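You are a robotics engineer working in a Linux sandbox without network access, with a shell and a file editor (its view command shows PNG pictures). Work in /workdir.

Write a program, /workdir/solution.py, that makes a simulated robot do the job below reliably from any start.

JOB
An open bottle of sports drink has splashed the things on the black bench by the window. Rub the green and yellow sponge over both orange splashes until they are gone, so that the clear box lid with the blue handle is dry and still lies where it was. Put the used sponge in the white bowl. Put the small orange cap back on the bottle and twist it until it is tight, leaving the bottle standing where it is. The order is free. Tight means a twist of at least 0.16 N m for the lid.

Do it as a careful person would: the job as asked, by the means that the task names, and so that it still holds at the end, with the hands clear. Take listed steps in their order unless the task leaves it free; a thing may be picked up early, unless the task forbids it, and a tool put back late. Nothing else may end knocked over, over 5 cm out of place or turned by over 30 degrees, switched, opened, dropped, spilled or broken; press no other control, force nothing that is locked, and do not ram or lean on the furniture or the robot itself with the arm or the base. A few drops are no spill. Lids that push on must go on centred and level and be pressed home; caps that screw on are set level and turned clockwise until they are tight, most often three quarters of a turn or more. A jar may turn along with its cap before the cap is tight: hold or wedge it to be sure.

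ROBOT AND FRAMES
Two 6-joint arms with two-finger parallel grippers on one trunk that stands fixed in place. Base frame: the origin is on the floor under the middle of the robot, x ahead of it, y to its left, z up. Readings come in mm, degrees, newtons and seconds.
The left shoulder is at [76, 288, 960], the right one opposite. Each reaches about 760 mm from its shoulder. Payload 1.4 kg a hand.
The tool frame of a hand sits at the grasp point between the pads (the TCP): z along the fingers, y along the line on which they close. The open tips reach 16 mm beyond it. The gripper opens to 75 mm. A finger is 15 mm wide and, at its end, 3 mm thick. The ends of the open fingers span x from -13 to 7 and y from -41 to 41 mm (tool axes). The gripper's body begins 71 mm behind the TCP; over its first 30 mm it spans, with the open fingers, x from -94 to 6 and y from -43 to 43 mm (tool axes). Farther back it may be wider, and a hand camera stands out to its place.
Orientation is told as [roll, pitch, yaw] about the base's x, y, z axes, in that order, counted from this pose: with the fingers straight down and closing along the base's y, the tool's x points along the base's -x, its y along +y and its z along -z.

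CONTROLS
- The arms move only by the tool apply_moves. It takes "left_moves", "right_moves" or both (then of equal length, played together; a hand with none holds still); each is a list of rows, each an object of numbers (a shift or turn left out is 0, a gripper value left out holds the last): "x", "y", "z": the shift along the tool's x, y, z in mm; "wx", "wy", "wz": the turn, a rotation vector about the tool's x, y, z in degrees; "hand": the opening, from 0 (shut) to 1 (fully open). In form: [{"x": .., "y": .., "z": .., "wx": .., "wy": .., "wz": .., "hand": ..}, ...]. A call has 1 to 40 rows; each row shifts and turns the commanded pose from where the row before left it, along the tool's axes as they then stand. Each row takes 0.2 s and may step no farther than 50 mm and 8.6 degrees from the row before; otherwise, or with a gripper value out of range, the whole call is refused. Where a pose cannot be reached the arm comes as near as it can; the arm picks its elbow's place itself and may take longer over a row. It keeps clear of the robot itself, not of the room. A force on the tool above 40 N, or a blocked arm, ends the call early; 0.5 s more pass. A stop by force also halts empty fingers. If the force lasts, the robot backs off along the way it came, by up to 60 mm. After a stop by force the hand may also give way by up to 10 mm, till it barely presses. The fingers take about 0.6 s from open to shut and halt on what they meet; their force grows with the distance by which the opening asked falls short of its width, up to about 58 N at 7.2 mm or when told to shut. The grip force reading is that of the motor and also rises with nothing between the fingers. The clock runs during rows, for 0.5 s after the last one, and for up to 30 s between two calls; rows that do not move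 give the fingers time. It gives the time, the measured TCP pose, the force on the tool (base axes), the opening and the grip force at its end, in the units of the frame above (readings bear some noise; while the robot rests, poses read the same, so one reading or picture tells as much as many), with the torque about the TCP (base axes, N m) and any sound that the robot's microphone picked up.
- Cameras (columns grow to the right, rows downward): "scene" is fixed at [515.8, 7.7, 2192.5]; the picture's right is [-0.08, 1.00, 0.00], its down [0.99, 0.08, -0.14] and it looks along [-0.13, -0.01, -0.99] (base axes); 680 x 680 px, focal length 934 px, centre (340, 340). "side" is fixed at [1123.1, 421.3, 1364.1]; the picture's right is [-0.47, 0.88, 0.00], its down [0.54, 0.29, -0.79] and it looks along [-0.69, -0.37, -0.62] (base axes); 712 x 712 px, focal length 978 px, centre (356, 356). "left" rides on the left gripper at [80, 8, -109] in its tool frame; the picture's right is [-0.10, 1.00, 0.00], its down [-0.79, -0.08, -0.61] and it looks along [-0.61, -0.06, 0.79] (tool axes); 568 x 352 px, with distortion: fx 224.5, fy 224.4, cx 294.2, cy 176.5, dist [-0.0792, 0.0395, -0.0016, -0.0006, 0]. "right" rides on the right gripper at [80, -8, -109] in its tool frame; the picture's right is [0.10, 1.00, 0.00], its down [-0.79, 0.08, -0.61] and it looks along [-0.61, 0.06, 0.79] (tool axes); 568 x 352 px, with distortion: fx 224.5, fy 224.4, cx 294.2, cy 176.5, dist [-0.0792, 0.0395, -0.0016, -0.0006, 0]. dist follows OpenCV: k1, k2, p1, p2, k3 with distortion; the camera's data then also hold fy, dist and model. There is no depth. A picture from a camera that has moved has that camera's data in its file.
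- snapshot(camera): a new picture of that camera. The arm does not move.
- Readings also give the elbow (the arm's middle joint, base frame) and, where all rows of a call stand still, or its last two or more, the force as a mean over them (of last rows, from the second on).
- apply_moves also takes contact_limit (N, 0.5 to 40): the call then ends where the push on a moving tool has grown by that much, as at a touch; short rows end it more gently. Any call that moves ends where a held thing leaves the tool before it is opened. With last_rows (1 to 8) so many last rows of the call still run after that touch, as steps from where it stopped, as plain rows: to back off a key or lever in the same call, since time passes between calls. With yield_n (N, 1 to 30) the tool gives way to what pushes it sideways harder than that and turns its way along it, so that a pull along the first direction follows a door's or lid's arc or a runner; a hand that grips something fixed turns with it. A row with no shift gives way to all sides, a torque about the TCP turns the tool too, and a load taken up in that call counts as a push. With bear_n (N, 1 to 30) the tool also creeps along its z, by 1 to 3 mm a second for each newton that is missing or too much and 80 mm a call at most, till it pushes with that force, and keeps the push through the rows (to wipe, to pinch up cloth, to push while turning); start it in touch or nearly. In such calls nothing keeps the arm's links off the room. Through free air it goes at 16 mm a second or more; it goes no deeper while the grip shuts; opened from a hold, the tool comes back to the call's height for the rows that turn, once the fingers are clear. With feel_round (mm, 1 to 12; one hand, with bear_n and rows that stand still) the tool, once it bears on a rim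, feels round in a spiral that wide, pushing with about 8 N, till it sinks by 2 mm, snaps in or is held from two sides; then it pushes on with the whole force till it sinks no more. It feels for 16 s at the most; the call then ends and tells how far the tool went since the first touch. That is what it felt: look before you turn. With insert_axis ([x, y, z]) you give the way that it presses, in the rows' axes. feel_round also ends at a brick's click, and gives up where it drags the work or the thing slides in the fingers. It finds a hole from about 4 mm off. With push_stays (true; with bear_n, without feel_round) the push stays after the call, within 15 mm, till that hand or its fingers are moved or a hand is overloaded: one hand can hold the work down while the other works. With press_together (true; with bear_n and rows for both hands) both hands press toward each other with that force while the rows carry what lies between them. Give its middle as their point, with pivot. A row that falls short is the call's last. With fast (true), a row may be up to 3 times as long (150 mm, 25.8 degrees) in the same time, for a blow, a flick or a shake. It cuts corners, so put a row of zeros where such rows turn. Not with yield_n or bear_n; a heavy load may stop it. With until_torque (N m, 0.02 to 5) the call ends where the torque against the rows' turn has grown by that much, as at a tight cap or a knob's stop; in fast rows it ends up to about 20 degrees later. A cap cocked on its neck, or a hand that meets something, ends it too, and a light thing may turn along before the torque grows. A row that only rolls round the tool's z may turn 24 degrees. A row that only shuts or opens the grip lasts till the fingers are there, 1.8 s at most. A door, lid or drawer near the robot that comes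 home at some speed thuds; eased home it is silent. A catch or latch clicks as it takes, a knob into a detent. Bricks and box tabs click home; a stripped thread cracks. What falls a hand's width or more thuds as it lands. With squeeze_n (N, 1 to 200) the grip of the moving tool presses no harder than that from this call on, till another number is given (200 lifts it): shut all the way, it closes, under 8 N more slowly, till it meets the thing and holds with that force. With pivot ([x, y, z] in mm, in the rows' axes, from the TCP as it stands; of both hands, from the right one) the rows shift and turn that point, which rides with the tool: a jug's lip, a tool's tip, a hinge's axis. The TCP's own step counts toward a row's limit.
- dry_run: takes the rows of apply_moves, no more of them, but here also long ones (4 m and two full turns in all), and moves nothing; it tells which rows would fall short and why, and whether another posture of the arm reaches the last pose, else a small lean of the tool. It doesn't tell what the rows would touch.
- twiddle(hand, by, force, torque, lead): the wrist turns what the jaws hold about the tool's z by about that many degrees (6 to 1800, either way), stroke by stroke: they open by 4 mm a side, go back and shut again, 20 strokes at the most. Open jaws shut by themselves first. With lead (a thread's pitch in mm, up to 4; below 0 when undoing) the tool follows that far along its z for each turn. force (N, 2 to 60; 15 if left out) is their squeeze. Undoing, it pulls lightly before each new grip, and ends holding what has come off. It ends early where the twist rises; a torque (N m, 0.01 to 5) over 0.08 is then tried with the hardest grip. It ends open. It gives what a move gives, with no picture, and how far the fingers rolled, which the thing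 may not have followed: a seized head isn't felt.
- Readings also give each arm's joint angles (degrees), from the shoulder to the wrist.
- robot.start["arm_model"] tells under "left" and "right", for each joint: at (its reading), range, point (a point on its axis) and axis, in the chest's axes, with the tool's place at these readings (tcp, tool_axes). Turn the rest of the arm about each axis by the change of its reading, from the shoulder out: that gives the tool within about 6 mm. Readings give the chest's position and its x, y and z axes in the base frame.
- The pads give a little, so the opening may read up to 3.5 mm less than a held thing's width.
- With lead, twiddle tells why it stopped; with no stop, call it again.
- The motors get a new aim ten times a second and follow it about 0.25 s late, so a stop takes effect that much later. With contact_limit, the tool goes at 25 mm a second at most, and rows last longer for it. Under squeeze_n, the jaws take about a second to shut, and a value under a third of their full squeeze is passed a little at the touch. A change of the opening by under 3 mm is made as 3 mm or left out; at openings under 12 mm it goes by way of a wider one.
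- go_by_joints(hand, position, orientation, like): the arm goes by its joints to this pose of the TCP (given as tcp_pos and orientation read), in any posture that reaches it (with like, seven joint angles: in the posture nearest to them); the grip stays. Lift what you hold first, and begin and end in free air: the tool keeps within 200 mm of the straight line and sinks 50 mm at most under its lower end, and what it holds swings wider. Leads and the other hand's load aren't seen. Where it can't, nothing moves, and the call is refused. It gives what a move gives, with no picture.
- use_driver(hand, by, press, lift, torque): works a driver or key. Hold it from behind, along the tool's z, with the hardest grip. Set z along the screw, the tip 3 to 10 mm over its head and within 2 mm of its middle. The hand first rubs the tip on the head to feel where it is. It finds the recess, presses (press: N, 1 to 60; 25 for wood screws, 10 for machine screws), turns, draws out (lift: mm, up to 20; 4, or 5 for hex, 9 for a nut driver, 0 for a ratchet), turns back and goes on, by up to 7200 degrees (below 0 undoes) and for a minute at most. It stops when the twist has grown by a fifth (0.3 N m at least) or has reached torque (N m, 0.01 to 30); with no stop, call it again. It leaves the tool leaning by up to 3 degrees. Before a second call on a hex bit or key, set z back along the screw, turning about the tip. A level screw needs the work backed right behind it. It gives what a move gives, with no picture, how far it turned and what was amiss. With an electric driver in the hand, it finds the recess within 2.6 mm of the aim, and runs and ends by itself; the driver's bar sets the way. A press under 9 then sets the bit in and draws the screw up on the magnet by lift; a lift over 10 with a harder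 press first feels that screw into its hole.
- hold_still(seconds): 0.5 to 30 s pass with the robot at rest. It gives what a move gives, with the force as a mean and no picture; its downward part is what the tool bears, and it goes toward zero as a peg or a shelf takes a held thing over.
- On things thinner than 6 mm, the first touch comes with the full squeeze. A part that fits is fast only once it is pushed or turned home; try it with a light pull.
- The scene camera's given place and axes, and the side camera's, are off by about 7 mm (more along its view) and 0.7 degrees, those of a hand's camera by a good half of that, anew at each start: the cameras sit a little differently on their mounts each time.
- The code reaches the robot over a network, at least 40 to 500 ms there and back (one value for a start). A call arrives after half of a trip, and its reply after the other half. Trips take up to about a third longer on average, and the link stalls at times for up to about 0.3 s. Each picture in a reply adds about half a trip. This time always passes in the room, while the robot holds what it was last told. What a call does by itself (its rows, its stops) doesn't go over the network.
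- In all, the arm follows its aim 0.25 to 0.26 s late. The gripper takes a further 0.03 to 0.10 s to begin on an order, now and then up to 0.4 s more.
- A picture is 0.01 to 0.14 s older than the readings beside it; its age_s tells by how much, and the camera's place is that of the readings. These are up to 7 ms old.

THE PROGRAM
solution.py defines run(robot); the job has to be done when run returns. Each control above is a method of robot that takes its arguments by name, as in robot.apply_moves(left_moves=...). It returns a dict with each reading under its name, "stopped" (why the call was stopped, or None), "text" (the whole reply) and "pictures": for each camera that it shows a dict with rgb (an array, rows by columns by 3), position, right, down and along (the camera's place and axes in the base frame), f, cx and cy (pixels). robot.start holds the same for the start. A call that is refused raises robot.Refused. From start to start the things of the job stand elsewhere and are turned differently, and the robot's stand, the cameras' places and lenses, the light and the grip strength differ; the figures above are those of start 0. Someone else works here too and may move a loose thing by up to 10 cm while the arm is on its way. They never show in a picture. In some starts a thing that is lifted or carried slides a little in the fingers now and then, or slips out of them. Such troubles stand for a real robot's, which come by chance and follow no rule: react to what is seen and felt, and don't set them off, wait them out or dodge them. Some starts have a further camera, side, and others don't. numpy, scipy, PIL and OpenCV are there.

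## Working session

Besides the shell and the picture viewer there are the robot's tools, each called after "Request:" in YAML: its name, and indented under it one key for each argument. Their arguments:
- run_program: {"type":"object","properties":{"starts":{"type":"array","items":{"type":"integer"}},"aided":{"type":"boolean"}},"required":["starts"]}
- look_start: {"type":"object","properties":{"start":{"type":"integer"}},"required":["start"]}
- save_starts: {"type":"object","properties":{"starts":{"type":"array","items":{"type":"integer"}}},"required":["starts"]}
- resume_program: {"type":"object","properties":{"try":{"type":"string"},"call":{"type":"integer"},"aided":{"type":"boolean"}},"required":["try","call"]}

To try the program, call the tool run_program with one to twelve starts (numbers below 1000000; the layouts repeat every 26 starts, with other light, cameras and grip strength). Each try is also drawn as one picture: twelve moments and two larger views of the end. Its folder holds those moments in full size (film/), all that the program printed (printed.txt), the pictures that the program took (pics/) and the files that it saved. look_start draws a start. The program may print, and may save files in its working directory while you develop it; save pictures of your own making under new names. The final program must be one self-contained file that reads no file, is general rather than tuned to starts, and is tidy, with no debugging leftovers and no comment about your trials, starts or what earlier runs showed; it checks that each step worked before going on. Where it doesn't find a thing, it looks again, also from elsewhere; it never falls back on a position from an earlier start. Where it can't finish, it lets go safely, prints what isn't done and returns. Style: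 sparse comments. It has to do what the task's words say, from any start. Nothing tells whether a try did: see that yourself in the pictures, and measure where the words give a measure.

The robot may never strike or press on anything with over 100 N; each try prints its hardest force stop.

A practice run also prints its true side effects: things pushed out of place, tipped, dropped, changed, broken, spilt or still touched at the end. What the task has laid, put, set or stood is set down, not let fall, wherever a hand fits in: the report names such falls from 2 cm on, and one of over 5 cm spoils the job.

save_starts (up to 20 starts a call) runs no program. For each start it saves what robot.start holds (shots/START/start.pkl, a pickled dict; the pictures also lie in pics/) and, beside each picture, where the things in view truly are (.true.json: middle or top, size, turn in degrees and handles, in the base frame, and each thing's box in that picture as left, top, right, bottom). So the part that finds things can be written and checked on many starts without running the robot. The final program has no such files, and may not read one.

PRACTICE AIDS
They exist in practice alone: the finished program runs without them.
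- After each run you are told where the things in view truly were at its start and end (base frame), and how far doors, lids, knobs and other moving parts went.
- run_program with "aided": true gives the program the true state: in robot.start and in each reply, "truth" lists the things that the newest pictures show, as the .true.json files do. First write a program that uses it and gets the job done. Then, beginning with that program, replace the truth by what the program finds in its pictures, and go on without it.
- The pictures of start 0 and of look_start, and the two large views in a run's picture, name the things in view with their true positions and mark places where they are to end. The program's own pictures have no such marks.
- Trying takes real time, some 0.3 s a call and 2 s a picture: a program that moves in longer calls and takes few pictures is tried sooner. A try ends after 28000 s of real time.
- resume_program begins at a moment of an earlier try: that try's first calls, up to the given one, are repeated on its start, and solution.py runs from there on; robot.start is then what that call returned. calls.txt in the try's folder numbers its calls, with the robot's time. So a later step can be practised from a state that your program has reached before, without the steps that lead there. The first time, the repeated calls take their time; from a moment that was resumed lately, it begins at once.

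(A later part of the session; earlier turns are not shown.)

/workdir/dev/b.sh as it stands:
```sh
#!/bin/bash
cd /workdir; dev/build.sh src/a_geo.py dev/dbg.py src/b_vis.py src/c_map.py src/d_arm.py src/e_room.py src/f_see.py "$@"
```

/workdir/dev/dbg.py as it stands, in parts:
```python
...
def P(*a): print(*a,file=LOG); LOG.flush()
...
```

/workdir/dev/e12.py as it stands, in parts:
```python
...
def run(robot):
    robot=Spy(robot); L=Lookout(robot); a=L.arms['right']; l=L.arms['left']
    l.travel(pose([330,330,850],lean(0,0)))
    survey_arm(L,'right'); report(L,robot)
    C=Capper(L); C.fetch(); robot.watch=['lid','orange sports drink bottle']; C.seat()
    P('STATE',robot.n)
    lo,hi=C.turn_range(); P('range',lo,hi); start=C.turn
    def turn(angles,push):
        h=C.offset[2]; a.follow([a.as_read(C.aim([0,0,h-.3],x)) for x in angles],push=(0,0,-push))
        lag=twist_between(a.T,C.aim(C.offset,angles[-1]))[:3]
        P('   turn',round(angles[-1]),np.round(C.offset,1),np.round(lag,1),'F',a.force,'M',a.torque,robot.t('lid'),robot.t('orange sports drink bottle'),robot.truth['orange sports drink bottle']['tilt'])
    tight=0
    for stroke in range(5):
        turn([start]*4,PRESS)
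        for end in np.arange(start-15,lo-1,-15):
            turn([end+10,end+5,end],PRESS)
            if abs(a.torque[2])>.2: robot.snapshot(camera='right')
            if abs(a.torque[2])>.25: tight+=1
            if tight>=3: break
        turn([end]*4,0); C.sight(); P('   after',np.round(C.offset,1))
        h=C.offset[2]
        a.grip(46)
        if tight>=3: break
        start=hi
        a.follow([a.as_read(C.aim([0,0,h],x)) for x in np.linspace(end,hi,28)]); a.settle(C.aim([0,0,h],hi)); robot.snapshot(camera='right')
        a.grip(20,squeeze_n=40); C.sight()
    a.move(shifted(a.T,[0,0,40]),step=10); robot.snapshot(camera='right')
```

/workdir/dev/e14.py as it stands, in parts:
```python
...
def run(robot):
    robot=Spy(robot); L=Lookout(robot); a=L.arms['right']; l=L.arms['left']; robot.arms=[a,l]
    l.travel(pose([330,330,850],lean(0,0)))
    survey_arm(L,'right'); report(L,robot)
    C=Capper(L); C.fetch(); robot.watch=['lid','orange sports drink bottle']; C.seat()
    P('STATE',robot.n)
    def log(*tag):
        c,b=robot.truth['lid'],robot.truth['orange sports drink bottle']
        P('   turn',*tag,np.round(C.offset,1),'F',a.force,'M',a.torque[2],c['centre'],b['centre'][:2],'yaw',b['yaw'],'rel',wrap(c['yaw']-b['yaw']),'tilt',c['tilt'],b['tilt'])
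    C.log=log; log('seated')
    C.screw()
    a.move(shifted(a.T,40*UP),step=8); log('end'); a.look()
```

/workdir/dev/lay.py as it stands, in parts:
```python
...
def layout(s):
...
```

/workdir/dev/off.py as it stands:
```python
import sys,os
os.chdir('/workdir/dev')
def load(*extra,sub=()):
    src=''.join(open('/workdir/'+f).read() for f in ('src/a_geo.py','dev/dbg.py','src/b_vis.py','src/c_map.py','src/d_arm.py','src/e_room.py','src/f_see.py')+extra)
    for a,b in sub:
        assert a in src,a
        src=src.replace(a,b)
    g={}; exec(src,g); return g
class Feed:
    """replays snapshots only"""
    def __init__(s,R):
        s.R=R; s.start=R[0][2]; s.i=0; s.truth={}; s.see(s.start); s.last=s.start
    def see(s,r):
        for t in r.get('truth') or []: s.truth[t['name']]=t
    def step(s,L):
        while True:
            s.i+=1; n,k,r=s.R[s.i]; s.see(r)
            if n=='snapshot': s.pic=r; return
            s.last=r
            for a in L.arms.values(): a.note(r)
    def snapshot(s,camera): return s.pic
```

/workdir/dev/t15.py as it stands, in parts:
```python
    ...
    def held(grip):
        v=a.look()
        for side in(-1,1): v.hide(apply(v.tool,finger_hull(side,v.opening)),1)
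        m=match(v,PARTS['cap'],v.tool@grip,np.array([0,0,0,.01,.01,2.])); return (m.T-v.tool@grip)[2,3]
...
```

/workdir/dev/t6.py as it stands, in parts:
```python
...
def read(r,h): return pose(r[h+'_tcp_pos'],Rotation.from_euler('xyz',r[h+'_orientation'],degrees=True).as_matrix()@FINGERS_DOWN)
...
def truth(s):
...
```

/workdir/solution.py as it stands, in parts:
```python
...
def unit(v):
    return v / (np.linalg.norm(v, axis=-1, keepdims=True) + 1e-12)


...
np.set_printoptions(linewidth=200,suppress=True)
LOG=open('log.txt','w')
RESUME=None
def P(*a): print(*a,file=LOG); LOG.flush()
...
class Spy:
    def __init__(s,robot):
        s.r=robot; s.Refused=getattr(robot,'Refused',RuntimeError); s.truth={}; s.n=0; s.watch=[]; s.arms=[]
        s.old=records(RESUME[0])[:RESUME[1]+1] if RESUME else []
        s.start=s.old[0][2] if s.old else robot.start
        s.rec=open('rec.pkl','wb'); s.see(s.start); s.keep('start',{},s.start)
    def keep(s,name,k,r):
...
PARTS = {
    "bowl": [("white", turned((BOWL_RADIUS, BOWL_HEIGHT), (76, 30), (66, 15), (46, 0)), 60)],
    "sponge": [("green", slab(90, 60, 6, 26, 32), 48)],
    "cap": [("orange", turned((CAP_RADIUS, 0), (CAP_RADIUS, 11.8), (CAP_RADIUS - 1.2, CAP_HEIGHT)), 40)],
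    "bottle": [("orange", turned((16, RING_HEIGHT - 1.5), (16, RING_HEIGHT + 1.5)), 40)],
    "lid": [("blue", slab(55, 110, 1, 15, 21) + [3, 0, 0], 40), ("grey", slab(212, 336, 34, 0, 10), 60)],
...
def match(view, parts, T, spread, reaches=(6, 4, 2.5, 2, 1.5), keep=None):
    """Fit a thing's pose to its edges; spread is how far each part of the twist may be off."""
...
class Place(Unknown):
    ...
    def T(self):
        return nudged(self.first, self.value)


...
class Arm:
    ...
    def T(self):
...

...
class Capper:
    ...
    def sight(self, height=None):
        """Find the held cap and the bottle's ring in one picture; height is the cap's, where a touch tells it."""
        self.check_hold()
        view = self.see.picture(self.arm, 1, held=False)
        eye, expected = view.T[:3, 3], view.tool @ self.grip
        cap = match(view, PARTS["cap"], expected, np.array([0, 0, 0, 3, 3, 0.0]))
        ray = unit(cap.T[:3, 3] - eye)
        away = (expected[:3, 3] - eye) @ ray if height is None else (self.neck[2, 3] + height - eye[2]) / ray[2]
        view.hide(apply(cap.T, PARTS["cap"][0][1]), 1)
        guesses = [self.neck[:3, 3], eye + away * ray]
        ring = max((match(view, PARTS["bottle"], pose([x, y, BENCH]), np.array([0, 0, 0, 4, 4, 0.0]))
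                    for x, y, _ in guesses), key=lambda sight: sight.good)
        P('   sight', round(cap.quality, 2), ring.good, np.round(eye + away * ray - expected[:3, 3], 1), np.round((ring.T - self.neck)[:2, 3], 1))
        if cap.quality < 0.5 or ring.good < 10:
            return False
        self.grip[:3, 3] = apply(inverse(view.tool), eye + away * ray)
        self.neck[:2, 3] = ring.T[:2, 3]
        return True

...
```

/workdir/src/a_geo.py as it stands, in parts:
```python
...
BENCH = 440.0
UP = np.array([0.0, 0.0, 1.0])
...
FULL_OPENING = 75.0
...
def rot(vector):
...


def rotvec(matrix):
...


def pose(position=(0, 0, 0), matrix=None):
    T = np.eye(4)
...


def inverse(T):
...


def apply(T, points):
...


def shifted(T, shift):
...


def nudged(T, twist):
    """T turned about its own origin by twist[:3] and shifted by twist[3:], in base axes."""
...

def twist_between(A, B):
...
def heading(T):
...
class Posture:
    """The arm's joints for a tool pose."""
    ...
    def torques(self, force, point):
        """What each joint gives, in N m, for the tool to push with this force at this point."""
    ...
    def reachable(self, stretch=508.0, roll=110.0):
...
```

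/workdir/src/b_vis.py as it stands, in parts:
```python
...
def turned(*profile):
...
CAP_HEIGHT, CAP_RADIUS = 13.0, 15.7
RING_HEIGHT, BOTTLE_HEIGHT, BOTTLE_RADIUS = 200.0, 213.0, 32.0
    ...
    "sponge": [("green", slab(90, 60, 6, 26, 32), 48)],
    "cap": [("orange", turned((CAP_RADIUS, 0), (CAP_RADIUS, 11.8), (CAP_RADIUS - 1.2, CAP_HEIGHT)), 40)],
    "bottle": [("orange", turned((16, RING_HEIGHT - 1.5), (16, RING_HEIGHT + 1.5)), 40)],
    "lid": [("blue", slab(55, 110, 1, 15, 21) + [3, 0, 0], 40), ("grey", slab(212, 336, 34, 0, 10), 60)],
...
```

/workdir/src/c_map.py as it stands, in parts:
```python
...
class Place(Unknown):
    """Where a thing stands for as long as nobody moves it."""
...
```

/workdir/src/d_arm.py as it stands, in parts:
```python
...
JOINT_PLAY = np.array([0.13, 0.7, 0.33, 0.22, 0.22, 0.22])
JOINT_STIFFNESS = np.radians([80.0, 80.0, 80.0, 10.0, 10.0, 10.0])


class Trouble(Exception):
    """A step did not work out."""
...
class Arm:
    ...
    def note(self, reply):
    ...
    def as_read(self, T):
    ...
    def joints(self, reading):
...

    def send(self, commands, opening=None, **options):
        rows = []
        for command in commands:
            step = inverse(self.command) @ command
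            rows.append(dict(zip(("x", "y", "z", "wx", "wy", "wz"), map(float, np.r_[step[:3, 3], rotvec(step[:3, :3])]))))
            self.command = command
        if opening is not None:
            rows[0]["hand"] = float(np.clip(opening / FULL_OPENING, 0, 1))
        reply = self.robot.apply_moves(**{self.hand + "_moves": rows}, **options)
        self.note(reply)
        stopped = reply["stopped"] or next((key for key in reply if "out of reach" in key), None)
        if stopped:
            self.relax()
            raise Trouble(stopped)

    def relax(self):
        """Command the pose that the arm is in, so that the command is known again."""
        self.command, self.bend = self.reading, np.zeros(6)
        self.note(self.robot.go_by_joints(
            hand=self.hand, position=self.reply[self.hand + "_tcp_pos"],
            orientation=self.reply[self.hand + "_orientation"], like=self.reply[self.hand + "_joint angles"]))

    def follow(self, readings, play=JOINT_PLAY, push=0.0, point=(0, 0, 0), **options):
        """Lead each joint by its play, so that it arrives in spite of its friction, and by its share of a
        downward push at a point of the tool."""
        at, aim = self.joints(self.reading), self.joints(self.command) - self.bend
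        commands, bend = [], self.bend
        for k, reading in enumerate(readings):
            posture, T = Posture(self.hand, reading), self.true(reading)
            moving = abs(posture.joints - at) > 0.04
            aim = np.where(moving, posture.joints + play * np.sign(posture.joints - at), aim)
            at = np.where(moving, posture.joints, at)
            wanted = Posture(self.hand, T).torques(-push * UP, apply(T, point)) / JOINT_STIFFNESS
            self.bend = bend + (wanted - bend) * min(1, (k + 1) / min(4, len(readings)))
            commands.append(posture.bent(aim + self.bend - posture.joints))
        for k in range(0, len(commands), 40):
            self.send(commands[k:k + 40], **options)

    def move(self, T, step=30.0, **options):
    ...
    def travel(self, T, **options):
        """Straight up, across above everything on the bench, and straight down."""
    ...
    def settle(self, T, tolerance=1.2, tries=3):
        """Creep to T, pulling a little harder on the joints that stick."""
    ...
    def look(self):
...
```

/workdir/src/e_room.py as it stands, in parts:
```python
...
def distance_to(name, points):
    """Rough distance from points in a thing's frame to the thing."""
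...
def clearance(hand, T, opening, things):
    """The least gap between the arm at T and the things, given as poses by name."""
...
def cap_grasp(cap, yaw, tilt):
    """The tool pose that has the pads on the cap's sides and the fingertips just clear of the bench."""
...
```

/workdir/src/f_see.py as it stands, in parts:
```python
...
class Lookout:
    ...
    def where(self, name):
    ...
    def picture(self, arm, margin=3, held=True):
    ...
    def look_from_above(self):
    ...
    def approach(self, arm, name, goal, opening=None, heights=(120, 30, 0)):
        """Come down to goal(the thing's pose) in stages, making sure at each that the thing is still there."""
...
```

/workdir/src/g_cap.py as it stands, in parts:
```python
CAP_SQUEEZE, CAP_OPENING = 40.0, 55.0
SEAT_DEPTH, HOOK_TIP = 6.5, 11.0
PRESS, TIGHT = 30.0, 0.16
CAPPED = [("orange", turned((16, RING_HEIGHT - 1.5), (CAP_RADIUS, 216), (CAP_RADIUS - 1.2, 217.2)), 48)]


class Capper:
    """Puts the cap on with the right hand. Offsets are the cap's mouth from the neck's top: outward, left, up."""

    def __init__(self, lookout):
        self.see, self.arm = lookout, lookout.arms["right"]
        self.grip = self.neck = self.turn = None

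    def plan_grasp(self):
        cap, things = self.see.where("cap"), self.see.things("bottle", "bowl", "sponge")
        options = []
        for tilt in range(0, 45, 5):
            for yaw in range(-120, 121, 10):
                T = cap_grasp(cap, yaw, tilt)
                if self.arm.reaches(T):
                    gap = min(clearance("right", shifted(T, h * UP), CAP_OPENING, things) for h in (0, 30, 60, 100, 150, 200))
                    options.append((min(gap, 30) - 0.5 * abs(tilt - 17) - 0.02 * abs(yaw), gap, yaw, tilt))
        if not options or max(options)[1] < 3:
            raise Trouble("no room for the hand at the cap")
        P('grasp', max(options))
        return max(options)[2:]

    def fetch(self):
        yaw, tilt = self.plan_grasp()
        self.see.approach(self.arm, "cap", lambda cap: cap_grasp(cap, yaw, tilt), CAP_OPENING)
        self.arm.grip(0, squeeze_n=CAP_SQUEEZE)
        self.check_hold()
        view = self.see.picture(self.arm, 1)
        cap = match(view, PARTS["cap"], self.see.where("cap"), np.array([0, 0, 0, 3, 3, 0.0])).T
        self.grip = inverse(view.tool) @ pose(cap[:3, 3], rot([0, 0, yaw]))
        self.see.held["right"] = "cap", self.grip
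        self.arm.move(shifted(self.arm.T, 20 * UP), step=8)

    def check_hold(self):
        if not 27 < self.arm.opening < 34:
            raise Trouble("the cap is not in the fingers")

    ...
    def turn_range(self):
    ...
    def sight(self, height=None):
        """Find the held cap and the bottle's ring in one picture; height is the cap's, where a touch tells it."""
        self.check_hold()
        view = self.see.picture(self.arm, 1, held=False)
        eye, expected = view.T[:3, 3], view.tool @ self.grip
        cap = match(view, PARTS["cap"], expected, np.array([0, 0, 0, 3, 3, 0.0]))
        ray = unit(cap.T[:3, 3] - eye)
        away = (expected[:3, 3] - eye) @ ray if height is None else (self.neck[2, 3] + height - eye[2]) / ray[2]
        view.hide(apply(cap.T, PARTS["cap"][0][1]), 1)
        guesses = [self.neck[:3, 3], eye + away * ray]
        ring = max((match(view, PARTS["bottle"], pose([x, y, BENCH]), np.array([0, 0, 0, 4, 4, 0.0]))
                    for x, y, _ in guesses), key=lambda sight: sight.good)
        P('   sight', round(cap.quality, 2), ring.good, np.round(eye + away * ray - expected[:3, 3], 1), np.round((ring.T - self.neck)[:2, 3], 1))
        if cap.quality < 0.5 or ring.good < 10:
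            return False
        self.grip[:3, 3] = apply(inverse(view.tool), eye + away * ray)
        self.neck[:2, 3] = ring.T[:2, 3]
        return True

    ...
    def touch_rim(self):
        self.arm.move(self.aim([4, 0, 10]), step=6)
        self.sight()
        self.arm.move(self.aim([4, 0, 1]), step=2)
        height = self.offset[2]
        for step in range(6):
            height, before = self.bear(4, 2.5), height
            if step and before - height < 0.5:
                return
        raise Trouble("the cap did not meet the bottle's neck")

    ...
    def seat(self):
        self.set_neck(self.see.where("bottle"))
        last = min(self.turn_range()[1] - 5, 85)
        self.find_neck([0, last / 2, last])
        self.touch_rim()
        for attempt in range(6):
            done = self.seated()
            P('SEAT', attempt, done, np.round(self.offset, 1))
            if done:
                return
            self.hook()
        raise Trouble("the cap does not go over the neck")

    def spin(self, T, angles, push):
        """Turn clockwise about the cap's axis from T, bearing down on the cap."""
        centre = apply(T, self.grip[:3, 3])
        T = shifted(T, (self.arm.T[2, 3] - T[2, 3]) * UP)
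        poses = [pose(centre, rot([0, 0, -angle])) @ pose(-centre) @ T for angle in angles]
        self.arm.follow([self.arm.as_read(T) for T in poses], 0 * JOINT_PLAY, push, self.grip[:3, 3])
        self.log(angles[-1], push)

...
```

```bash
cd /workdir; python - <<'E'
s=open('src/d_arm.py').read()
old=s[s.index("    def send(self"):s.index("    def relax(self")]
new='''    def send(self, commands, opening=None, **options):
        rows = []
        for command in commands:
            start, twist = self.command, twist_between(self.command, command)
            parts = int(max(np.linalg.norm(twist[:3]) / 8.5, np.linalg.norm(twist[3:]) / 49)) + 1
            for part in range(1, parts + 1):
                before, self.command = self.command, nudged(start, twist * part / parts)
                step = inverse(before) @ self.command
                rows.append(dict(zip(ROW_KEYS, map(float, np.r_[step[:3, 3], rotvec(step[:3, :3])]))))
        if opening is not None:
            rows[0]["hand"] = float(np.clip(opening / FULL_OPENING, 0, 1))
        for k in range(0, len(rows), 40):
            reply = self.robot.apply_moves(**{self.hand + "_moves": rows[k:k + 40]}, **options)
            self.note(reply)
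            stopped = reply["stopped"] or next((key for key in reply if "out of reach" in key), None)
            if stopped:
                self.relax()
                raise Trouble(stopped)

'''
s=s.replace(old,new)
s=s.replace('''        for k in range(0, len(commands), 40):
            self.send(commands[k:k + 40], **options)
''','''        self.send(commands, **options)
''')
s=s.replace('''JOINT_STIFFNESS = np.radians([80.0, 80.0, 80.0, 10.0, 10.0, 10.0])
''','''JOINT_STIFFNESS = np.radians([80.0, 80.0, 80.0, 10.0, 10.0, 10.0])
ROW_KEYS = "x", "y", "z", "wx", "wy", "wz"
''')
open('src/d_arm.py','w').write(s)
E
dev/b.sh src/g_cap.py dev/e15.py
```

```text
1053 solution.py
```

Request:
resume_program:
  try: "019_start20"
  call: 77
  aided: true

```text
start 20: the program ran to its end; ended at 365 s after 160 calls; force stops 0; side effects: none; picture: runs/021_start20/film.png
truly, at the start (base frame, mm): sponge middle [488.0, 95.0, 456.0]; plastic bowl middle [519.0, -69.0, 463.0], turned -177.0 degrees; orange sports drink bottle middle [493.0, -288.0, 546.0], turned -12.0 degrees
truly, at the end (base frame, mm): sponge middle [488.0, 95.0, 456.0]; plastic bowl middle [519.0, -69.0, 463.0], turned -177.0 degrees; orange sports drink bottle middle [491.0, -272.0, 546.0], turned 168.0 degrees; lid middle [491.0, -272.0, 650.0], turned 77.0 degrees; bench box right latch middle [347.0, 650.0, 559.0], turned to 148.0 degrees (shut 0.0, open 150.0); bench box carry handle middle [533.0, 330.0, 458.0], turned to -0.0 degrees (shut 0.0, open 92.0); box lid middle [520.0, 330.0, 447.0], turned 90.0 degrees
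truly, parts that move: bench box right latch turns from 0 (shut) to 150 (open) degrees: 148 at the start, 148 to 148 on the way, 148 at the end; bench box carry handle turns from 0 (shut) to 92 (open) degrees: -0 at the start, -0 to -0 on the way, -0 at the end
```

```bash
cd /workdir; grep "   turn\|recentre" runs/021_start20/log.txt | cut -c8-150 | sed 's/\.0\([],]\| \)/\1/g'
```

```text
e 0.81 [-0.3 -0.1]
 shut [ 0.2 -0.1 -7.4] F [-2.5  1.1  2.9] M [-0.01 -0.02 -0.01] [492, -288] [492, -288] yaw -14 rel 11 tilt 0
 V retarget play
 press [ -4.9   0.5 -14.1] F [-1.4  0.1 29.4] M [0.21 0.   0.  ] [492, -288] [492, -288] yaw -14 rel 11 tilt 0
 0 [ -5.2   0.4 -13.4] F [ 1.4 -0.2 26.4] M [0.2  0.14 0.09] [492, -288] [492, -288] yaw -14 rel 4 tilt 0
 1 [ -6.1  -0.6 -13.5] F [ 1.7  0.6 26.2] M [0.08 0.07 0.07] [492, -288] [492, -288] yaw -14 rel -4 tilt 0
 2 [ -6.2  -0.  -13.4] F [ 1.6  0.1 26.5] M [0.15 0.09 0.09] [492, -288] [492, -288] yaw -14 rel -12 tilt 0
 3 [ -7.1   0.7 -13.6] F [ 0.8 -0.6 26. ] M [0.08 0.01 0.09] [492, -288] [492, -288] yaw -15 rel -18 tilt 0
 4 [ -7.3   1.2 -13.6] F [ 0.9 -1.3 27.5] M [ 0.1  -0.01  0.11] [492, -288] [492, -288] yaw -15 rel -26 tilt 0
 5 [ -7.5   1.  -13.7] F [ 2.3  0.4 25.8] M [ 0.06 -0.07  0.11] [492, -288] [492, -288] yaw -15 rel -33 tilt 0
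 6 [ -8.2   0.6 -13.9] F [ 1.1 -0.5 26.6] M [-0.03 -0.1   0.1 ] [492, -288] [492, -288] yaw -15 rel -41 tilt 0
 7 [ -8.5   0.8 -13.9] F [ 2.6  0.4 26.7] M [ 0.04 -0.01  0.06] [492, -288] [492, -288] yaw -15 rel -48 tilt 0
 8 [ -8.6   1.1 -14.2] F [ 2.7  0.2 25.2] M [0.07 0.02 0.13] [492, -288] [492, -288] yaw -15 rel -56 tilt 0
 9 [ -8.5   0.4 -14.4] F [-0.3 -0.1 26.4] M [ 0.07 -0.18  0.17] [492, -288] [492, -288] yaw -15 rel -64 tilt 0
 10 [ -8.7   0.8 -14.4] F [ 2.5 -0.4 27.8] M [-0.07 -0.05  0.18] [492, -288] [492, -288] yaw -15 rel -71 tilt 0
 11 [-10.    0.4 -15.9] F [-1.1 -1.1 28.1] M [ 0.06 -0.3   0.25] [492, -288] [492, -288] yaw -15 rel -77 tilt 0
 12 [-10.7   1.6 -17.3] F [-1.8 -0.1 28.5] M [ 0.03 -0.23  0.31] [492, -288] [492, -288] yaw -15 rel -83 tilt 0
 13 [-11.7   2.4 -18.7] F [-1.2 -1.5 30.3] M [ 0.08 -0.28  0.34] [492, -287] [492, -287] yaw -17 rel -87 tilt 0
 14 [-10.9   1.8 -18.8] F [-2.4 -1.3 31.5] M [ 0.07 -0.2   0.34] [492, -286] [492, -286] yaw -20 rel -90 tilt 0
 free [-1.   1.1 -8. ] F [0.6 0.1 1.1] M [-0.02 -0.03 -0.04] [492, -286] [492, -286] yaw -21 rel -89 tilt 0
e 0.58 [-0.6  1.1]
 shut [-0.   1.  -6.6] F [-2.  -1.1  2.2] M [-0.01  0.03  0.01] [492, -287] [492, -286] yaw -20 rel -90 tilt 0
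 V fixed
 press [ -7.6   0.7 -12.5] F [-0.8  0.3 24.6] M [ 0.01 -0.11 -0.03] [492, -286] [492, -286] yaw -20 rel -90 tilt 0
 0 [ -7.3   1.3 -13.9] F [ 1.1 -0.8 27.8] M [ 0.02 -0.08  0.38] [493, -286] [492, -286] yaw -24 rel -92 tilt 0
 1 [ -6.7   1.4 -14.7] F [ 2.1 -0.8 28.9] M [0.03 0.01 0.38] [493, -285] [493, -285] yaw -32 rel -91 tilt 0
 2 [ -7.4   1.8 -15.5] F [ 0.1 -0.4 29. ] M [ 0.   -0.03  0.33] [494, -285] [494, -285] yaw -40 rel -91 tilt 0
 3 [ -7.    2.6 -16.3] F [-0.8 -0.4 29.2] M [ 0.02 -0.14  0.37] [495, -285] [495, -285] yaw -47 rel -92 tilt 0
 free [ 3.   1.8 -6.4] F [-0.1 -1.2 -0.1] M [ 0.04 -0.01 -0.03] [495, -284] [495, -284] yaw -48 rel -91 tilt 0
e 0.56 [2.9 1. ]
 shut [ 0.7  0.9 -6.3] F [-0.1 -0.4  1.2] M [-0.03 -0.01 -0.02] [495, -285] [495, -285] yaw -48 rel -91 tilt 0
 V retarget
 press [ -7.2   0.9 -12.8] F [ 3.1 -0.1 27.3] M [ 0.1   0.02 -0.06] [495, -285] [495, -285] yaw -47 rel -91 tilt 0
 0 [ -6.5   1.1 -13. ] F [ 1.7  0.7 27. ] M [ 0.   -0.02  0.33] [496, -285] [496, -285] yaw -53 rel -91 tilt 0
 1 [ -5.8   1.2 -13. ] F [ 2.5 -0.6 26.7] M [0.01 0.04 0.38] [496, -284] [496, -284] yaw -58 rel -91 tilt 0
 2 [ -6.2   1.7 -13.7] F [-1.  -0.7 27.9] M [ 0.01 -0.11  0.33] [497, -284] [497, -284] yaw -64 rel -91 tilt 0
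 3 [ -5.9   2.8 -13.7] F [-0.3 -0.9 28.1] M [ 0.01 -0.11  0.33] [497, -284] [497, -283] yaw -69 rel -91 tilt 0
 free [ 2.5  2.4 -6.2] F [ 1.6 -0.3  1.2] M [ 0.08  0.01 -0.01] [497, -283] [497, -283] yaw -69 rel -91 tilt 0
e 0.54 [2.1 1.5]
 shut [-0.2  0.9 -6.8] F [-2.1  0.5  2. ] M [-0.04 -0.05 -0.02] [497, -284] [497, -284] yaw -69 rel -91 tilt 0
 V retarget play dither
 press [ -8.    0.4 -13.7] F [ 0.6 -0.3 27.7] M [ 0.04 -0.12 -0.01] [497, -283] [497, -283] yaw -69 rel -91 tilt 0
 dither [ -7.7   0.3 -13.7] F [ 1.2  0.4 28. ] M [0.04 0.   0.01] [497, -284] [497, -284] yaw -69 rel -91 tilt 0
 0 [ -8.    0.6 -13.4] F [ 0.7  0.  26.3] M [ 0.1  -0.03  0.39] [497, -284] [497, -284] yaw -74 rel -92 tilt 0
 1 [ -8.    1.2 -13.7] F [ 2.5 -0.9 26.9] M [0.03 0.05 0.38] [497, -284] [497, -284] yaw -80 rel -92 tilt 0
 2 [ -8.   2. -14.] F [ 1.7 -1.2 27.3] M [ 0.01 -0.08  0.33] [497, -283] [497, -283] yaw -86 rel -92 tilt 0
 3 [ -8.6   3.  -14.2] F [-0.3 -0.5 27.5] M [ 0.11 -0.15  0.31] [497, -282] [497, -282] yaw -92 rel -91 tilt 0
 still [ -8.6   3.  -14.2] F [ 0.2  0.  27.9] M [ 0.04 -0.14  0.25] [497, -282] [497, -282] yaw -92 rel -92 tilt 0
 still [ -8.7   2.9 -14.2] F [ 0.6 -0.9 26.2] M [ 0.   -0.1   0.23] [497, -282] [497, -282] yaw -93 rel -91 tilt 0
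 still [ -8.7   2.9 -14.3] F [ 0.6 -0.9 27.5] M [-0.03 -0.11  0.19] [497, -282] [497, -282] yaw -93 rel -91 tilt 0
 still [ -8.7   2.9 -14.3] F [-0.1  0.  27.6] M [-0.01 -0.1   0.21] [497, -282] [497, -282] yaw -93 rel -91 tilt 0
 free [-0.9  2.2 -7. ] F [ 2.1  0.1 -0.2] M [ 0.    0.05 -0.01] [497, -282] [497, -282] yaw -93 rel -91 tilt 0
e 0.56 [-0.2  0.9]
 shut [ 0.3 -0.5 -6.7] F [-2.   0.2  1.2] M [ 0.02  0.01 -0.04] [498, -283] [497, -282] yaw -93 rel -91 tilt 0
 V out
 press [ -6.    0.9 -12.7] F [ 0.2 -0.9 27.2] M [ 0.11 -0.05 -0.03] [497, -283] [497, -282] yaw -93 rel -91 tilt 0
 0 [ -5.6   2.2 -12.9] F [ 1.9  0.2 26.9] M [0.01 0.07 0.33] [498, -281] [498, -281] yaw -99 rel -91 tilt 0
 1 [ -5.3   4.5 -13.1] F [-1.5 -1.4 27.5] M [ 0.02 -0.02  0.37] [498, -280] [498, -280] yaw -105 rel -91 tilt 0
 2 [ -4.8   5.7 -13.1] F [ 1.  -0.7 27.4] M [0.03 0.04 0.32] [498, -278] [498, -278] yaw -111 rel -91 tilt 0
 3 [ -4.7   7.5 -13. ] F [-0.8 -1.4 27.4] M [0.08 0.07 0.33] [499, -277] [499, -277] yaw -118 rel -91 tilt 0
 free [ 1.7  7.1 -6.4] F [-0.5 -0.5  1.1] M [0.03 0.   0.  ] [499, -277] [499, -277] yaw -118 rel -91 tilt 0
e 0.58 [1.6 5.3]
 shut [-0.8  0.4 -6.4] F [-3.9  0.1  2.3] M [-0.04 -0.04  0.02] [500, -278] [499, -277] yaw -118 rel -91 tilt 0
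 V in
 press [-11.9   1.3 -16. ] F [ 1.3 -0.4 27.3] M [ 0.02 -0.24  0.02] [499, -277] [499, -277] yaw -117 rel -91 tilt 0
 0 [-11.5   1.4 -14.9] F [ 3.1 -0.1 27.5] M [ 0.15 -0.11  0.34] [498, -277] [498, -277] yaw -123 rel -91 tilt 0
 1 [-13.7   1.5 -16.1] F [ 0.8 -0.8 27.7] M [ 0.1  -0.27  0.38] [497, -277] [497, -277] yaw -129 rel -91 tilt 0
 2 [-14.7   2.2 -16.9] F [ 1.8 -1.1 28.1] M [ 0.16 -0.33  0.34] [497, -277] [497, -277] yaw -135 rel -91 tilt 0
 3 [-15.8   3.1 -17.4] F [-0.1 -1.5 28.8] M [ 0.08 -0.3   0.39] [496, -276] [496, -276] yaw -141 rel -91 tilt 0
 free [-4.2  2.2 -6.3] F [ 2.1 -0.7 -0.7] M [0.04 0.02 0.02] [496, -276] [496, -276] yaw -141 rel -91 tilt 0
e 0.52 [-2.3  0.7]
 shut [-2.   0.1 -7.7] F [ 3.4 -0.5  0.6] M [ 0.05  0.   -0.01] [496, -276] [496, -276] yaw -141 rel -91 tilt 0
 V left
 press [ -9.9   3.3 -15. ] F [ 1.5 -1.1 27.3] M [ 0.11 -0.13  0.05] [496, -276] [496, -276] yaw -141 rel -91 tilt 0
 0 [-11.    4.3 -15. ] F [ 2.  -2.  26.5] M [ 0.09 -0.11  0.25] [495, -275] [495, -275] yaw -147 rel -91 tilt 0
 1 [-12.1   5.1 -15. ] F [ 2.2 -3.4 27. ] M [ 0.02 -0.01  0.29] [494, -275] [494, -275] yaw -153 rel -91 tilt 0
 2 [-13.8   6.1 -15. ] F [ 1.3 -2.5 27.9] M [ 0.07 -0.18  0.27] [492, -274] [492, -274] yaw -160 rel -91 tilt 0
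 3 [-16.6   7.7 -16.1] F [-0.7 -1.  27.9] M [ 0.02 -0.24  0.31] [491, -272] [491, -273] yaw -166 rel -91 tilt 0
 free [-7.6  6.2 -8.1] F [ 0.  -1.2  0.9] M [ 0.04 -0.02  0.07] [491, -272] [491, -272] yaw -166 rel -91 tilt 0
e 0.62 [-5.8  3.9]
 shut [-1.1  0.4 -7. ] F [ 1.  -0.9  0.6] M [ 0.05 -0.06  0.02] [491, -273] [491, -273] yaw -166 rel -91 tilt 0
 V right
 press [ -9.2  -1.6 -14.4] F [ 0.5 -0.2 27.6] M [ 0.19 -0.05  0.08] [490, -273] [490, -273] yaw -166 rel -91 tilt 0
 0 [ -9.2  -1.7 -14.3] F [ 1.7 -0.1 25.6] M [ 0.25 -0.05  0.38] [490, -273] [490, -273] yaw -172 rel -91 tilt 0
 1 [ -9.2  -1.  -14.2] F [ 1.2 -0.2 26.9] M [ 0.27 -0.04  0.36] [490, -273] [490, -273] yaw -179 rel -91 tilt 0
 2 [ -9.6  -1.2 -14.7] F [ 0.   0.5 26.7] M [ 0.18 -0.13  0.36] [491, -273] [491, -273] yaw 175 rel -91 tilt 0
 3 [ -9.1  -0.4 -15. ] F [ 0.3  0.1 28.4] M [ 0.17 -0.12  0.37] [491, -272] [491, -272] yaw 169 rel -92 tilt 0
 free [-1.6  1.2 -7.3] F [1.6 0.2 0.5] M [-0.04  0.03  0.01] [491, -273] [491, -273] yaw 168 rel -91 tilt 0
```

```bash
cd /workdir; cat > dev/t18.py <<'E'
from off import *
import numpy as np
for d in sys.argv[1:]:
    src=open(f'/workdir/runs/{d}/solution.py').read().replace("LOG=open('log.txt','w')","LOG=open('/dev/null','w')").replace("RESUME=None",f"RESUME=('{d}',999)").replace("open('rec.pkl','wb')","open('/dev/null','wb')")
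    src=src.replace('''        ray = unit(cap.T[:3, 3] - eye)
''','''        ray = unit(cap.T[:3, 3] - eye)
        out=[]
        for sp in (np.array([8,8,0,3,3,0.]),np.array([8,8,0,2,2,1.5])):
            c2=match(view,PARTS['cap'],expected,sp); tw=twist_between(expected,c2.T); out+=[round(c2.quality,2),np.round(tw[:3]@view.tool[:3,:3],1),np.round(tw[3:]@view.tool[:3,:3],1)]
        print(' q',round(cap.quality,2),*out,'true tilt',self.see.robot.truth['lid']['tilt'],'model',round(np.degrees(np.arccos(expected[2,2])),1))
''')
    g={}; exec(src,g); g['Spy'].keep=lambda *a:None
    print(d)
    try: g['run'](object())
    except Exception as e: print('end',repr(e)[:80])
E
cd dev; python t18.py 019_start3 019_start20 019_start16 019_start9
```

```text
019_start3
 q 0.54 1.0 [-0.4  2.6  0.2] [ 0.4 -0.7 -0.3] 1.0 [-0.3  2.   0.2] [-0.4 -0.5  0.9] true tilt 2 model 0.3
 q 0.61 0.91 [ 0.2  2.4 -0.2] [ 1.   0.  -0.7] 0.92 [ 0.3  1.6 -0.2] [-0.1  0.4  0.9] true tilt 2 model 0.1
 q 1.0 1.0 [ 0.3 -1.4 -0.5] [ 0.2  0.  -0.2] 1.0 [ 0.2 -1.7 -0.5] [-0.3  0.1  0.6] true tilt 9 model 10.8
 q 0.5 0.96 [-0.1 -5.3 -0. ] [-2.   0.2  1.4] 0.96 [-0.1 -4.2  0. ] [-0.8  0.1 -0.4] true tilt 7 model 0.5
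 q 0.67 1.0 [-0.5 -3.3 -0.4] [-1.6 -0.1  1.1] 1.0 [-0.5 -2.8 -0.3] [-1.  -0.1  0.2] true tilt 12 model 10.5
 q 1.0 1.0 [ 0.3 -0.5 -0.2] [-0.2 -0.1  0.2] 1.0 [ 0.3 -0.8 -0.2] [-0.6  0.1  0.7] true tilt 3 model 0.4
 q 1.0 1.0 [-0.2 -1.8 -0.3] [-0.4 -0.   0.3] 1.0 [-0.2 -1.6 -0.2] [-0.1 -0.1 -0.2] true tilt 10 model 10.6
 q 0.38 1.0 [  0.5 -17.2  -0.4] [-6.4  0.3  4.4] 1.0 [  0.6 -12.7  -0.5] [-2.5 -0.1 -0.9] true tilt 16 model 0.3
end Trouble('stopped in row 2 (right hand): the held thing left the tool; the comman
019_start20
 q 0.67 0.75 [-0.7  1.2  0.4] [ 0.3  0.1 -0.1] 0.79 [-0.1  2.1  0. ] [-0.   0.1  0.9] true tilt 0 model 0.3
 q 0.61 0.89 [ 0.2  3.3 -0.1] [ 1.2  0.  -0.7] 0.89 [ 0.1  1.9 -0. ] [-0.1  0.2  1.5] true tilt 0 model 0.2
 q 0.57 0.82 [0.3 2.9 0.4] [ 0.7  0.  -0.4] 0.82 [0.2 1.9 0.3] [-0.3  0.1  1.2] true tilt 11 model 10.7
 q 0.61 1.0 [ 0.6  3.4 -0.3] [ 1.4 -0.3 -0.8] 1.0 [ 0.5  2.1 -0.2] [ 0.1 -0.1  1.4] true tilt 0 model 0.8
end Trouble('the cap is not in the fingers')
019_start16
 q 0.62 1.0 [ 1.7  4.9 -0.5] [ 0.8 -0.3 -0.2] 1.0 [ 1.7  3.5 -0.5] [-0.2 -0.2  1.2] true tilt 1 model 0.3
 q 0.58 1.0 [ 1.   5.1 -0.2] [ 1.1 -0.2 -0.3] 1.0 [ 0.8  3.5 -0.2] [-0.  -0.1  1.3] true tilt 1 model 0.3
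 q 0.69 0.96 [1.4 3.7 0.4] [ 1.  -0.2 -0.3] 1.0 [1.1 2.7 0.3] [ 0.2 -0.1  0.8] true tilt 10 model 10.9
 q 0.46 0.88 [ 1.5  4.5 -0.3] [ 0.9 -0.5 -0.2] 0.88 [ 1.5  3.5 -0.4] [ 0.2 -0.3  0.8] true tilt 1 model 0.6
019_start9
 q 0.54 0.83 [-4.6  9.7  0. ] [ 1.2  0.8 -0. ] 0.92 [-4.   7.2  0. ] [0.  0.6 1.6] true tilt 0 model 0.2
 q 0.5 0.76 [ 0.5  9.8 -0. ] [ 1.6 -0.4 -0. ] 0.92 [ 2.7  7.2 -0. ] [ 0.2 -0.1  1.8] true tilt 0 model 0.1
 q 0.54 0.79 [-6.   9.6  1.7] [1.3 0.9 0.2] 0.83 [-4.1  7.4  1.4] [0.3 0.4 1.7] true tilt 10 model 11.0
 q 0.56 0.92 [ -2.8 -11.4  -0.1] [ 2.7 -0.3 -0. ] 0.96 [ -2.  -12.1  -0.1] [ 2.8 -0.2 -0.5] true tilt 1 model 0.9
```

```bash
cd /workdir; python - <<'E'
s=open('src/b_vis.py').read()
s=s.replace('''    "cap": [("orange", turned((CAP_RADIUS, 0), (CAP_RADIUS, 11.8), (CAP_RADIUS - 1.2, CAP_HEIGHT)), 40)],
''','''    "cap": [("orange", turned((CAP_RADIUS, 0.9), (CAP_RADIUS, 10.9), (CAP_RADIUS - 1.2, 12.1)), 40)],
''')
open('src/b_vis.py','w').write(s)

s=open('src/d_arm.py').read()
old=s[s.index("    def follow(self"):s.index("        commands, bend = [], self.bend")]
new='''    def follow(self, readings, play=JOINT_PLAY, push=0.0, point=(0, 0, 0), afresh=False, **options):
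        """Lead each joint by its play, so that it arrives in spite of its friction, and by its share of a
        downward push at a point of the tool. Joints that stay keep their aim, unless afresh."""
        at = self.joints(self.reading)
        aim = at if afresh else self.joints(self.command) - self.bend
'''
s=s.replace(old,new)
open('src/d_arm.py','w').write(s)

s=open('src/g_cap.py').read()
head='''CAP_SQUEEZE, CAP_OPENING = 40.0, 55.0
SEAT_DEPTH, HOOK_TIP = 6.5, 11.0
PRESS, TIGHT = 30.0, 0.16
WRIST_ABOVE_CAP = 17.0
CAPPED = [("orange", turned((16, RING_HEIGHT - 1), (CAP_RADIUS, 215.3), (CAP_RADIUS - 1.2, 216.5)), 48)]


class Capper:
    """Puts the cap on with the right hand. Offsets are the cap's mouth from the neck's top: outward, left, up."""

    def __init__(self, lookout):
        self.see, self.arm = lookout, lookout.arms["right"]
        self.grip = self.neck = self.turn = None
        self.torques = []

    def best_grasp(self, cap, tilts):
        """The merit, yaw and tilt of the best way to reach a cap on the bench; merit is below 0 if there is none."""
        things, options = self.see.things("bottle", "bowl", "sponge"), [(-1, 0, 0)]
        for tilt in tilts:
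            for yaw in range(-120, 121, 10):
                T = cap_grasp(cap, yaw, tilt)
                if Posture("right", T).reachable(508) and self.arm.reaches(T):
                    gap = min(clearance("right", shifted(T, h * UP), CAP_OPENING, things) for h in (0, 30, 60, 100, 150, 200))
                    if gap > 3:
                        options.append((30 + min(gap, 25) - 0.5 * abs(tilt - 15) - 0.02 * abs(yaw), yaw, tilt))
        return max(options)

    def pick(self, yaw, tilt):
        self.see.approach(self.arm, "cap", lambda cap: cap_grasp(cap, yaw, tilt), CAP_OPENING)
        self.arm.grip(0, squeeze_n=CAP_SQUEEZE)
        self.check_hold()
        view = self.see.picture(self.arm, 1)
        cap = match(view, PARTS["cap"], self.see.where("cap"), np.array([0, 0, 0, 3, 3, 0.0])).T
        self.grip = inverse(view.tool) @ pose(cap[:3, 3], rot([0, 0, yaw]))
        self.see.held["right"] = "cap", self.grip
        self.arm.move(shifted(self.arm.T, 20 * UP), step=8)

    def put_down(self, spot):
        tilt = np.degrees(np.arccos(-self.grip[2, 2]))
        cap = pose(spot[:3, 3], rot([0, 0, self.best_grasp(spot, [tilt])[1]]))
        T = cap @ inverse(self.grip)
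        self.arm.travel(shifted(T, 12 * UP))
        self.check_hold()
        self.arm.follow([self.arm.as_read(shifted(T, h * UP)) for h in (9, 6, 4, 2, 1, 0)])
        self.arm.follow([self.arm.as_read(T)] * 2, push=2.5)
        self.arm.follow([self.arm.reading] * 2, afresh=True)
        self.see.release(self.arm, CAP_OPENING)

    def nearer_spot(self, tilt):
        """A free place among the things on the bench where the hand can take the cap more upright."""
        things = self.see.things(*PARTS)
        corners = [T[:2, 3] for T in things.values()]
        if "lid" in things:
            corners += list(apply(things["lid"], [[x, y, 0] for x in (-100, 100) for y in (-150, 150)])[:, :2])
        hull, cap = cv2.convexHull(np.float32(corners)), things.pop("cap")
        options = [(-1, None)]
        for x in range(-160, 41, 20):
            for y in range(-120, 121, 20):
                spot = shifted(cap, [x, y, 0])
                room = min(distance_to(name, apply(inverse(T), [spot[:3, 3]]))[0] for name, T in things.items())
                if room > 35 and cv2.pointPolygonTest(hull, tuple(spot[:2, 3]), False) > 0:
                    merit = self.best_grasp(spot, (5, 15))[0]
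                    if merit > 0:
                        options.append((min(merit, self.best_grasp(spot, [tilt])[0] + 10), spot))
        merit, spot = max(options, key=lambda option: option[0])
        P('spot', merit, spot is not None and spot[:2, 3])
        return spot if merit > 10 else None

    def fetch(self):
        """Take the cap; a hand that has to lean far for it sees the neck badly, so it first brings it nearer."""
        for again in (False, True):
            merit, yaw, tilt = self.best_grasp(self.see.where("cap"), range(0, 21, 5))
            if merit < 0:
                merit, yaw, tilt = self.best_grasp(self.see.where("cap"), range(25, 51, 5))
            P('grasp', merit, yaw, tilt)
            if merit < 0:
                raise Trouble("no room for the hand at the cap")
            spot = self.nearer_spot(tilt) if tilt > 20 and not again else None
            self.pick(yaw, tilt)
            if spot is None:
                return
            self.put_down(spot)

'''
mid=s[s.index("    def check_hold(self)"):s.index("    def spin(self")]
mid=mid.replace('''        ray = unit(cap.T[:3, 3] - eye)
''','''        askew = match(view, PARTS["cap"], expected, np.array([8, 8, 0, 3, 3, 0.0]))
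        pivot = twist_between(expected, askew.T)[:3] @ view.tool[:3, 1]
        if cap.quality < 0.6 and askew.quality > 0.8 and abs(pivot) > 8:
            raise Trouble("the cap has turned in the fingers")
        ray = unit(cap.T[:3, 3] - eye)
''').replace("P('   sight', round(cap.quality, 2),","P('   sight', round(cap.quality, 2), round(pivot, 1),")
mid=mid.replace('''            if done:
                return
''','''            if done:
                del self.see.held["right"]
                return
''').replace("range(6):\n            done","range(5):\n            done")
tail='''    def twist(self, angles, push):
        """Turn clockwise about the cap's axis, bearing straight down on it."""
        T = self.arm.T
        centre = apply(T, self.grip[:3, 3])
        poses = [pose(centre, rot([0, 0, -angle])) @ pose(-centre) @ T for angle in angles]
        self.arm.follow([self.arm.as_read(T) for T in poses], push=push, point=self.grip[:3, 3], afresh=True)
        self.log(angles[-1], push)

    @property
    def turned_to(self):
        return heading(inverse(self.neck) @ self.arm.T @ self.grip)

    def stroke(self):
        """Turn as far as the wrist goes or till the cap is tight; the push keeps the bottle from turning along."""
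        end, tight = max(self.turn_range()[0] + 15, -75), False
        self.twist([0] * 4, PRESS)
        self.twist([0] * 2, PRESS)
        for _ in range(30):
            if tight or self.turned_to < end:
                break
            self.twist([4, 8], PRESS)
            self.torques.append(self.arm.torque[2])
            rise = np.array(self.torques[-3:]) - np.median(self.torques)
            tight = len(self.torques) > 12 and rise.min() > 0.7 * TIGHT and rise.max() > 1.1 * TIGHT
        for share in (0.5, 0.25, 0.1, 0):
            self.twist([0] * 2, share * PRESS)
        self.arm.grip(48)
        self.arm.move(shifted(self.arm.T, 25 * UP), step=8)
        return tight

    def regrip(self):
        """Take the cap on the neck with the wrist right above it, where the push is steadiest."""
        self.grip = inverse(cap_grasp(np.eye(4), 0, WRIST_ABOVE_CAP))
        self.turn = min(self.turn_range()[1] - 5, 85)
        turns = np.linspace(self.turned_to, self.turn, 30)
        self.arm.follow([self.arm.as_read(self.aim([0, 0, 20], turn)) for turn in turns])
        for height in (12, -SEAT_DEPTH):
            self.arm.move(self.aim([0, 0, height]), step=6)
            view = self.see.picture(self.arm, 1)
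            cap = match(view, CAPPED, pose([*self.neck[:2, 3], BENCH]), np.array([0, 0, 0, 5, 5, 0.0]), (12, 8, 4, 2.5, 2, 1.5))
            P('recentre', round(cap.quality, 2), np.round((cap.T - self.neck)[:2, 3], 1))
            if cap.quality > 0.4:
                self.neck[:2, 3] = cap.T[:2, 3]
        self.arm.settle(self.aim([0, 0, -SEAT_DEPTH]), 1.5)
        self.arm.grip(20, squeeze_n=CAP_SQUEEZE)
        self.log('shut', 0)
        self.check_hold()

    def screw(self):
        self.torques = []
        self.arm.relax()
        while not self.stroke():
            if len(self.torques) > 55:
                raise Trouble("the cap does not come tight")
            self.regrip()
        P('TORQUES', np.round(self.torques, 2).tolist())
'''
open('src/g_cap.py','w').write(head+mid+tail)

s=open('src/f_see.py').read()
s+='''
    def release(self, arm, opening):
        """Let go of what the hand holds, note where it lies now, and rise."""
        name, grip = self.held.pop(arm.hand)
        self.survey.places[name] = Place(arm.T @ grip)
        arm.grip(opening)
        arm.move(shifted(arm.T, 40 * UP), step=8)
'''
open('src/f_see.py','w').write(s)
E
python - <<'E'
s=open('/workdir/dev/e14.py').read()
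s=s.replace("a.move(shifted(a.T,40*UP),step=8); log('end'); a.look()","log('end'); a.travel(C.aim([0,0,35],0)); a.look()")
s=s.replace("    C=Capper(L);","    L.look_from_above(); C=Capper(L);")
open('/workdir/dev/e14.py','w').write(s)
E
dev/b.sh src/g_cap.py dev/e14.py
cat > dev/t19.py <<'E'
from off import *
import numpy as np,time
from lay import layout
g=load('src/g_cap.py'); globals().update({k:v for k,v in g.items() if not k.startswith('__')})
class A:
    def reaches(s,T): return Posture('right',T).reachable(500)
class L:
    def __init__(s,T): s.T=T; s.arms={'right':A()}
    def things(s,*n): return {k:s.T[k] for k in n if k in s.T}
for s in range(26):
    T=layout(s); C=Capper(L(T)); t=time.time()
    b=C.best_grasp(T['cap'],range(0,21,5)); out=[np.round(b)]
    if b[0]<0:
        b=C.best_grasp(T['cap'],range(25,51,5)); spot=C.nearer_spot(b[2]); out=[np.round(b),'spot']
        if spot is not None: out+=[spot[:2,3],np.round(C.best_grasp(spot,range(0,21,5))),np.round(C.best_grasp(spot,[b[2]]))]
    print(s,T['cap'][:2,3],T['bottle'][:2,3],*out,'%.1fs'%(time.time()-t))
E
cd dev; python t19.py
```

```text
1089 solution.py
0 [ 530. -200.] [ 400. -244.] [ 52. -20.  20.] 0.0s
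1 [ 530. -200.] [ 367. -222.] [ 52. -30.  20.] 0.0s
2 [ 530. -150.] [ 397. -209.] [49. 60. 25.] spot [ 490. -150.] [ 54. -50.  15.] [ 45. -60.  25.] 1.0s
3 [ 580. -200.] [ 503. -317.] [47. 10. 30.] spot [ 520. -220.] [ 46. -10.  15.] [ 39. -10.  30.] 0.8s
4 [ 530. -200.] [ 437. -240.] [ 37. -30.  20.] 0.0s
5 [ 530. -150.] [ 407. -173.] [35. 70. 40.] spot 0.3s
6 [ 530. -200.] [ 375. -280.] [38. 50. 20.] 0.0s
7 [ 480. -150.] [ 365. -169.] [ 54. -40.  15.] 0.2s
8 [ 480. -150.] [ 386. -278.] [ 52. -70.  15.] 0.2s
9 [ 480. -250.] [ 406. -277.] [ 31. -30.   5.] 0.2s
10 [ 530. -150.] [ 408. -163.] [49. 40. 25.] spot 0.3s
11 [ 530. -200.] [ 381. -296.] [52.  0. 20.] 0.0s
12 [ 530. -250.] [ 379. -306.] [ 52. -20.  20.] 0.0s
13 [ 530. -250.] [ 395. -341.] [55.  0. 15.] 0.0s
14 [ 530. -200.] [ 439. -245.] [ 39. -10.  20.] 0.0s
15 [ 530. -150.] [ 425. -253.] [49. 10. 20.] 0.0s
16 [ 530. -250.] [ 437. -364.] [55.  0. 15.] 0.0s
17 [ 480. -200.] [ 358. -225.] [ 54. -30.  15.] 0.2s
18 [ 530. -200.] [ 450. -250.] [ 31. -30.  20.] 0.0s
19 [ 530. -200.] [ 373. -312.] [52.  0. 20.] 0.0s
20 [ 580. -200.] [ 493. -288.] [38. 10. 30.] spot [ 480. -200.] [37. 10. 15.] [ 30. -80.  30.] 0.7s
21 [ 530. -150.] [ 386. -240.] [36. 10. 20.] 0.0s
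22 [ 530. -150.] [ 438. -221.] [ 46. -20.  25.] spot [ 470. -130.] [ 39. 100.  15.] [ 29. -60.  25.] 1.4s
23 [ 530. -150.] [ 365. -261.] [39. 20. 20.] 0.0s
24 [ 480. -200.] [ 384. -312.] [55.  0. 15.] 0.2s
25 [ 480. -200.] [ 376. -247.] [ 54. -50.  15.] 0.2s
```

```bash
cd /workdir; python - <<'E'
s=open('src/g_cap.py').read()
old=s[s.index("    def nearer_spot(self"):s.index("    def fetch(self")]
new='''    def nearer_spot(self, tilt):
        """A free place on the bench, no nearer its edge than other things, where the hand can be more upright."""
        things = self.see.things(*PARTS)
        nearest = min(T[0, 3] - 100 * (name == "lid") for name, T in things.items())
        cap, options = things.pop("cap"), [(10, None)]
        for x in np.arange(cap[0, 3], max(nearest, cap[0, 3] - 170), -20):
            for y in cap[1, 3] + np.arange(-120, 121, 20):
                spot = pose([x, y, BENCH])
                if all(distance_to(name, apply(inverse(T), [spot[:3, 3]])) > 35 for name, T in things.items()):
                    merit = min(self.best_grasp(spot, (5, 15))[0], self.best_grasp(spot, [tilt])[0] + 10)
                    options.append((merit - 0.02 * np.linalg.norm((spot - cap)[:2, 3]), spot))
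        return max(options, key=lambda option: option[0])[1]

'''
open('src/g_cap.py','w').write(s.replace(old,new))
E
cd dev; python t19.py | grep spot; cd ..; dev/b.sh src/g_cap.py dev/e14.py
```

```text
2 [ 530. -150.] [ 397. -209.] [49. 60. 25.] spot [ 510. -190.] [ 54. -40.  15.] [48. 80. 25.] 4.0s
3 [ 580. -200.] [ 503. -317.] [47. 10. 30.] spot [ 440. -220.] [52. 80. 15.] [44. 50. 30.] 3.0s
5 [ 530. -150.] [ 407. -173.] [35. 70. 40.] spot [ 530. -250.] [55.  0. 15.] [42. 10. 40.] 4.0s
10 [ 530. -150.] [ 408. -163.] [49. 40. 25.] spot [ 510. -210.] [55. 20. 15.] [49. 50. 25.] 4.7s
20 [ 580. -200.] [ 493. -288.] [38. 10. 30.] spot [ 440. -180.] [52. 50. 15.] [47. 30. 30.] 2.6s
22 [ 530. -150.] [ 438. -221.] [ 46. -20.  25.] spot [ 530. -270.] [51. 10. 15.] [47. 60. 25.] 3.3s
1082 solution.py
```

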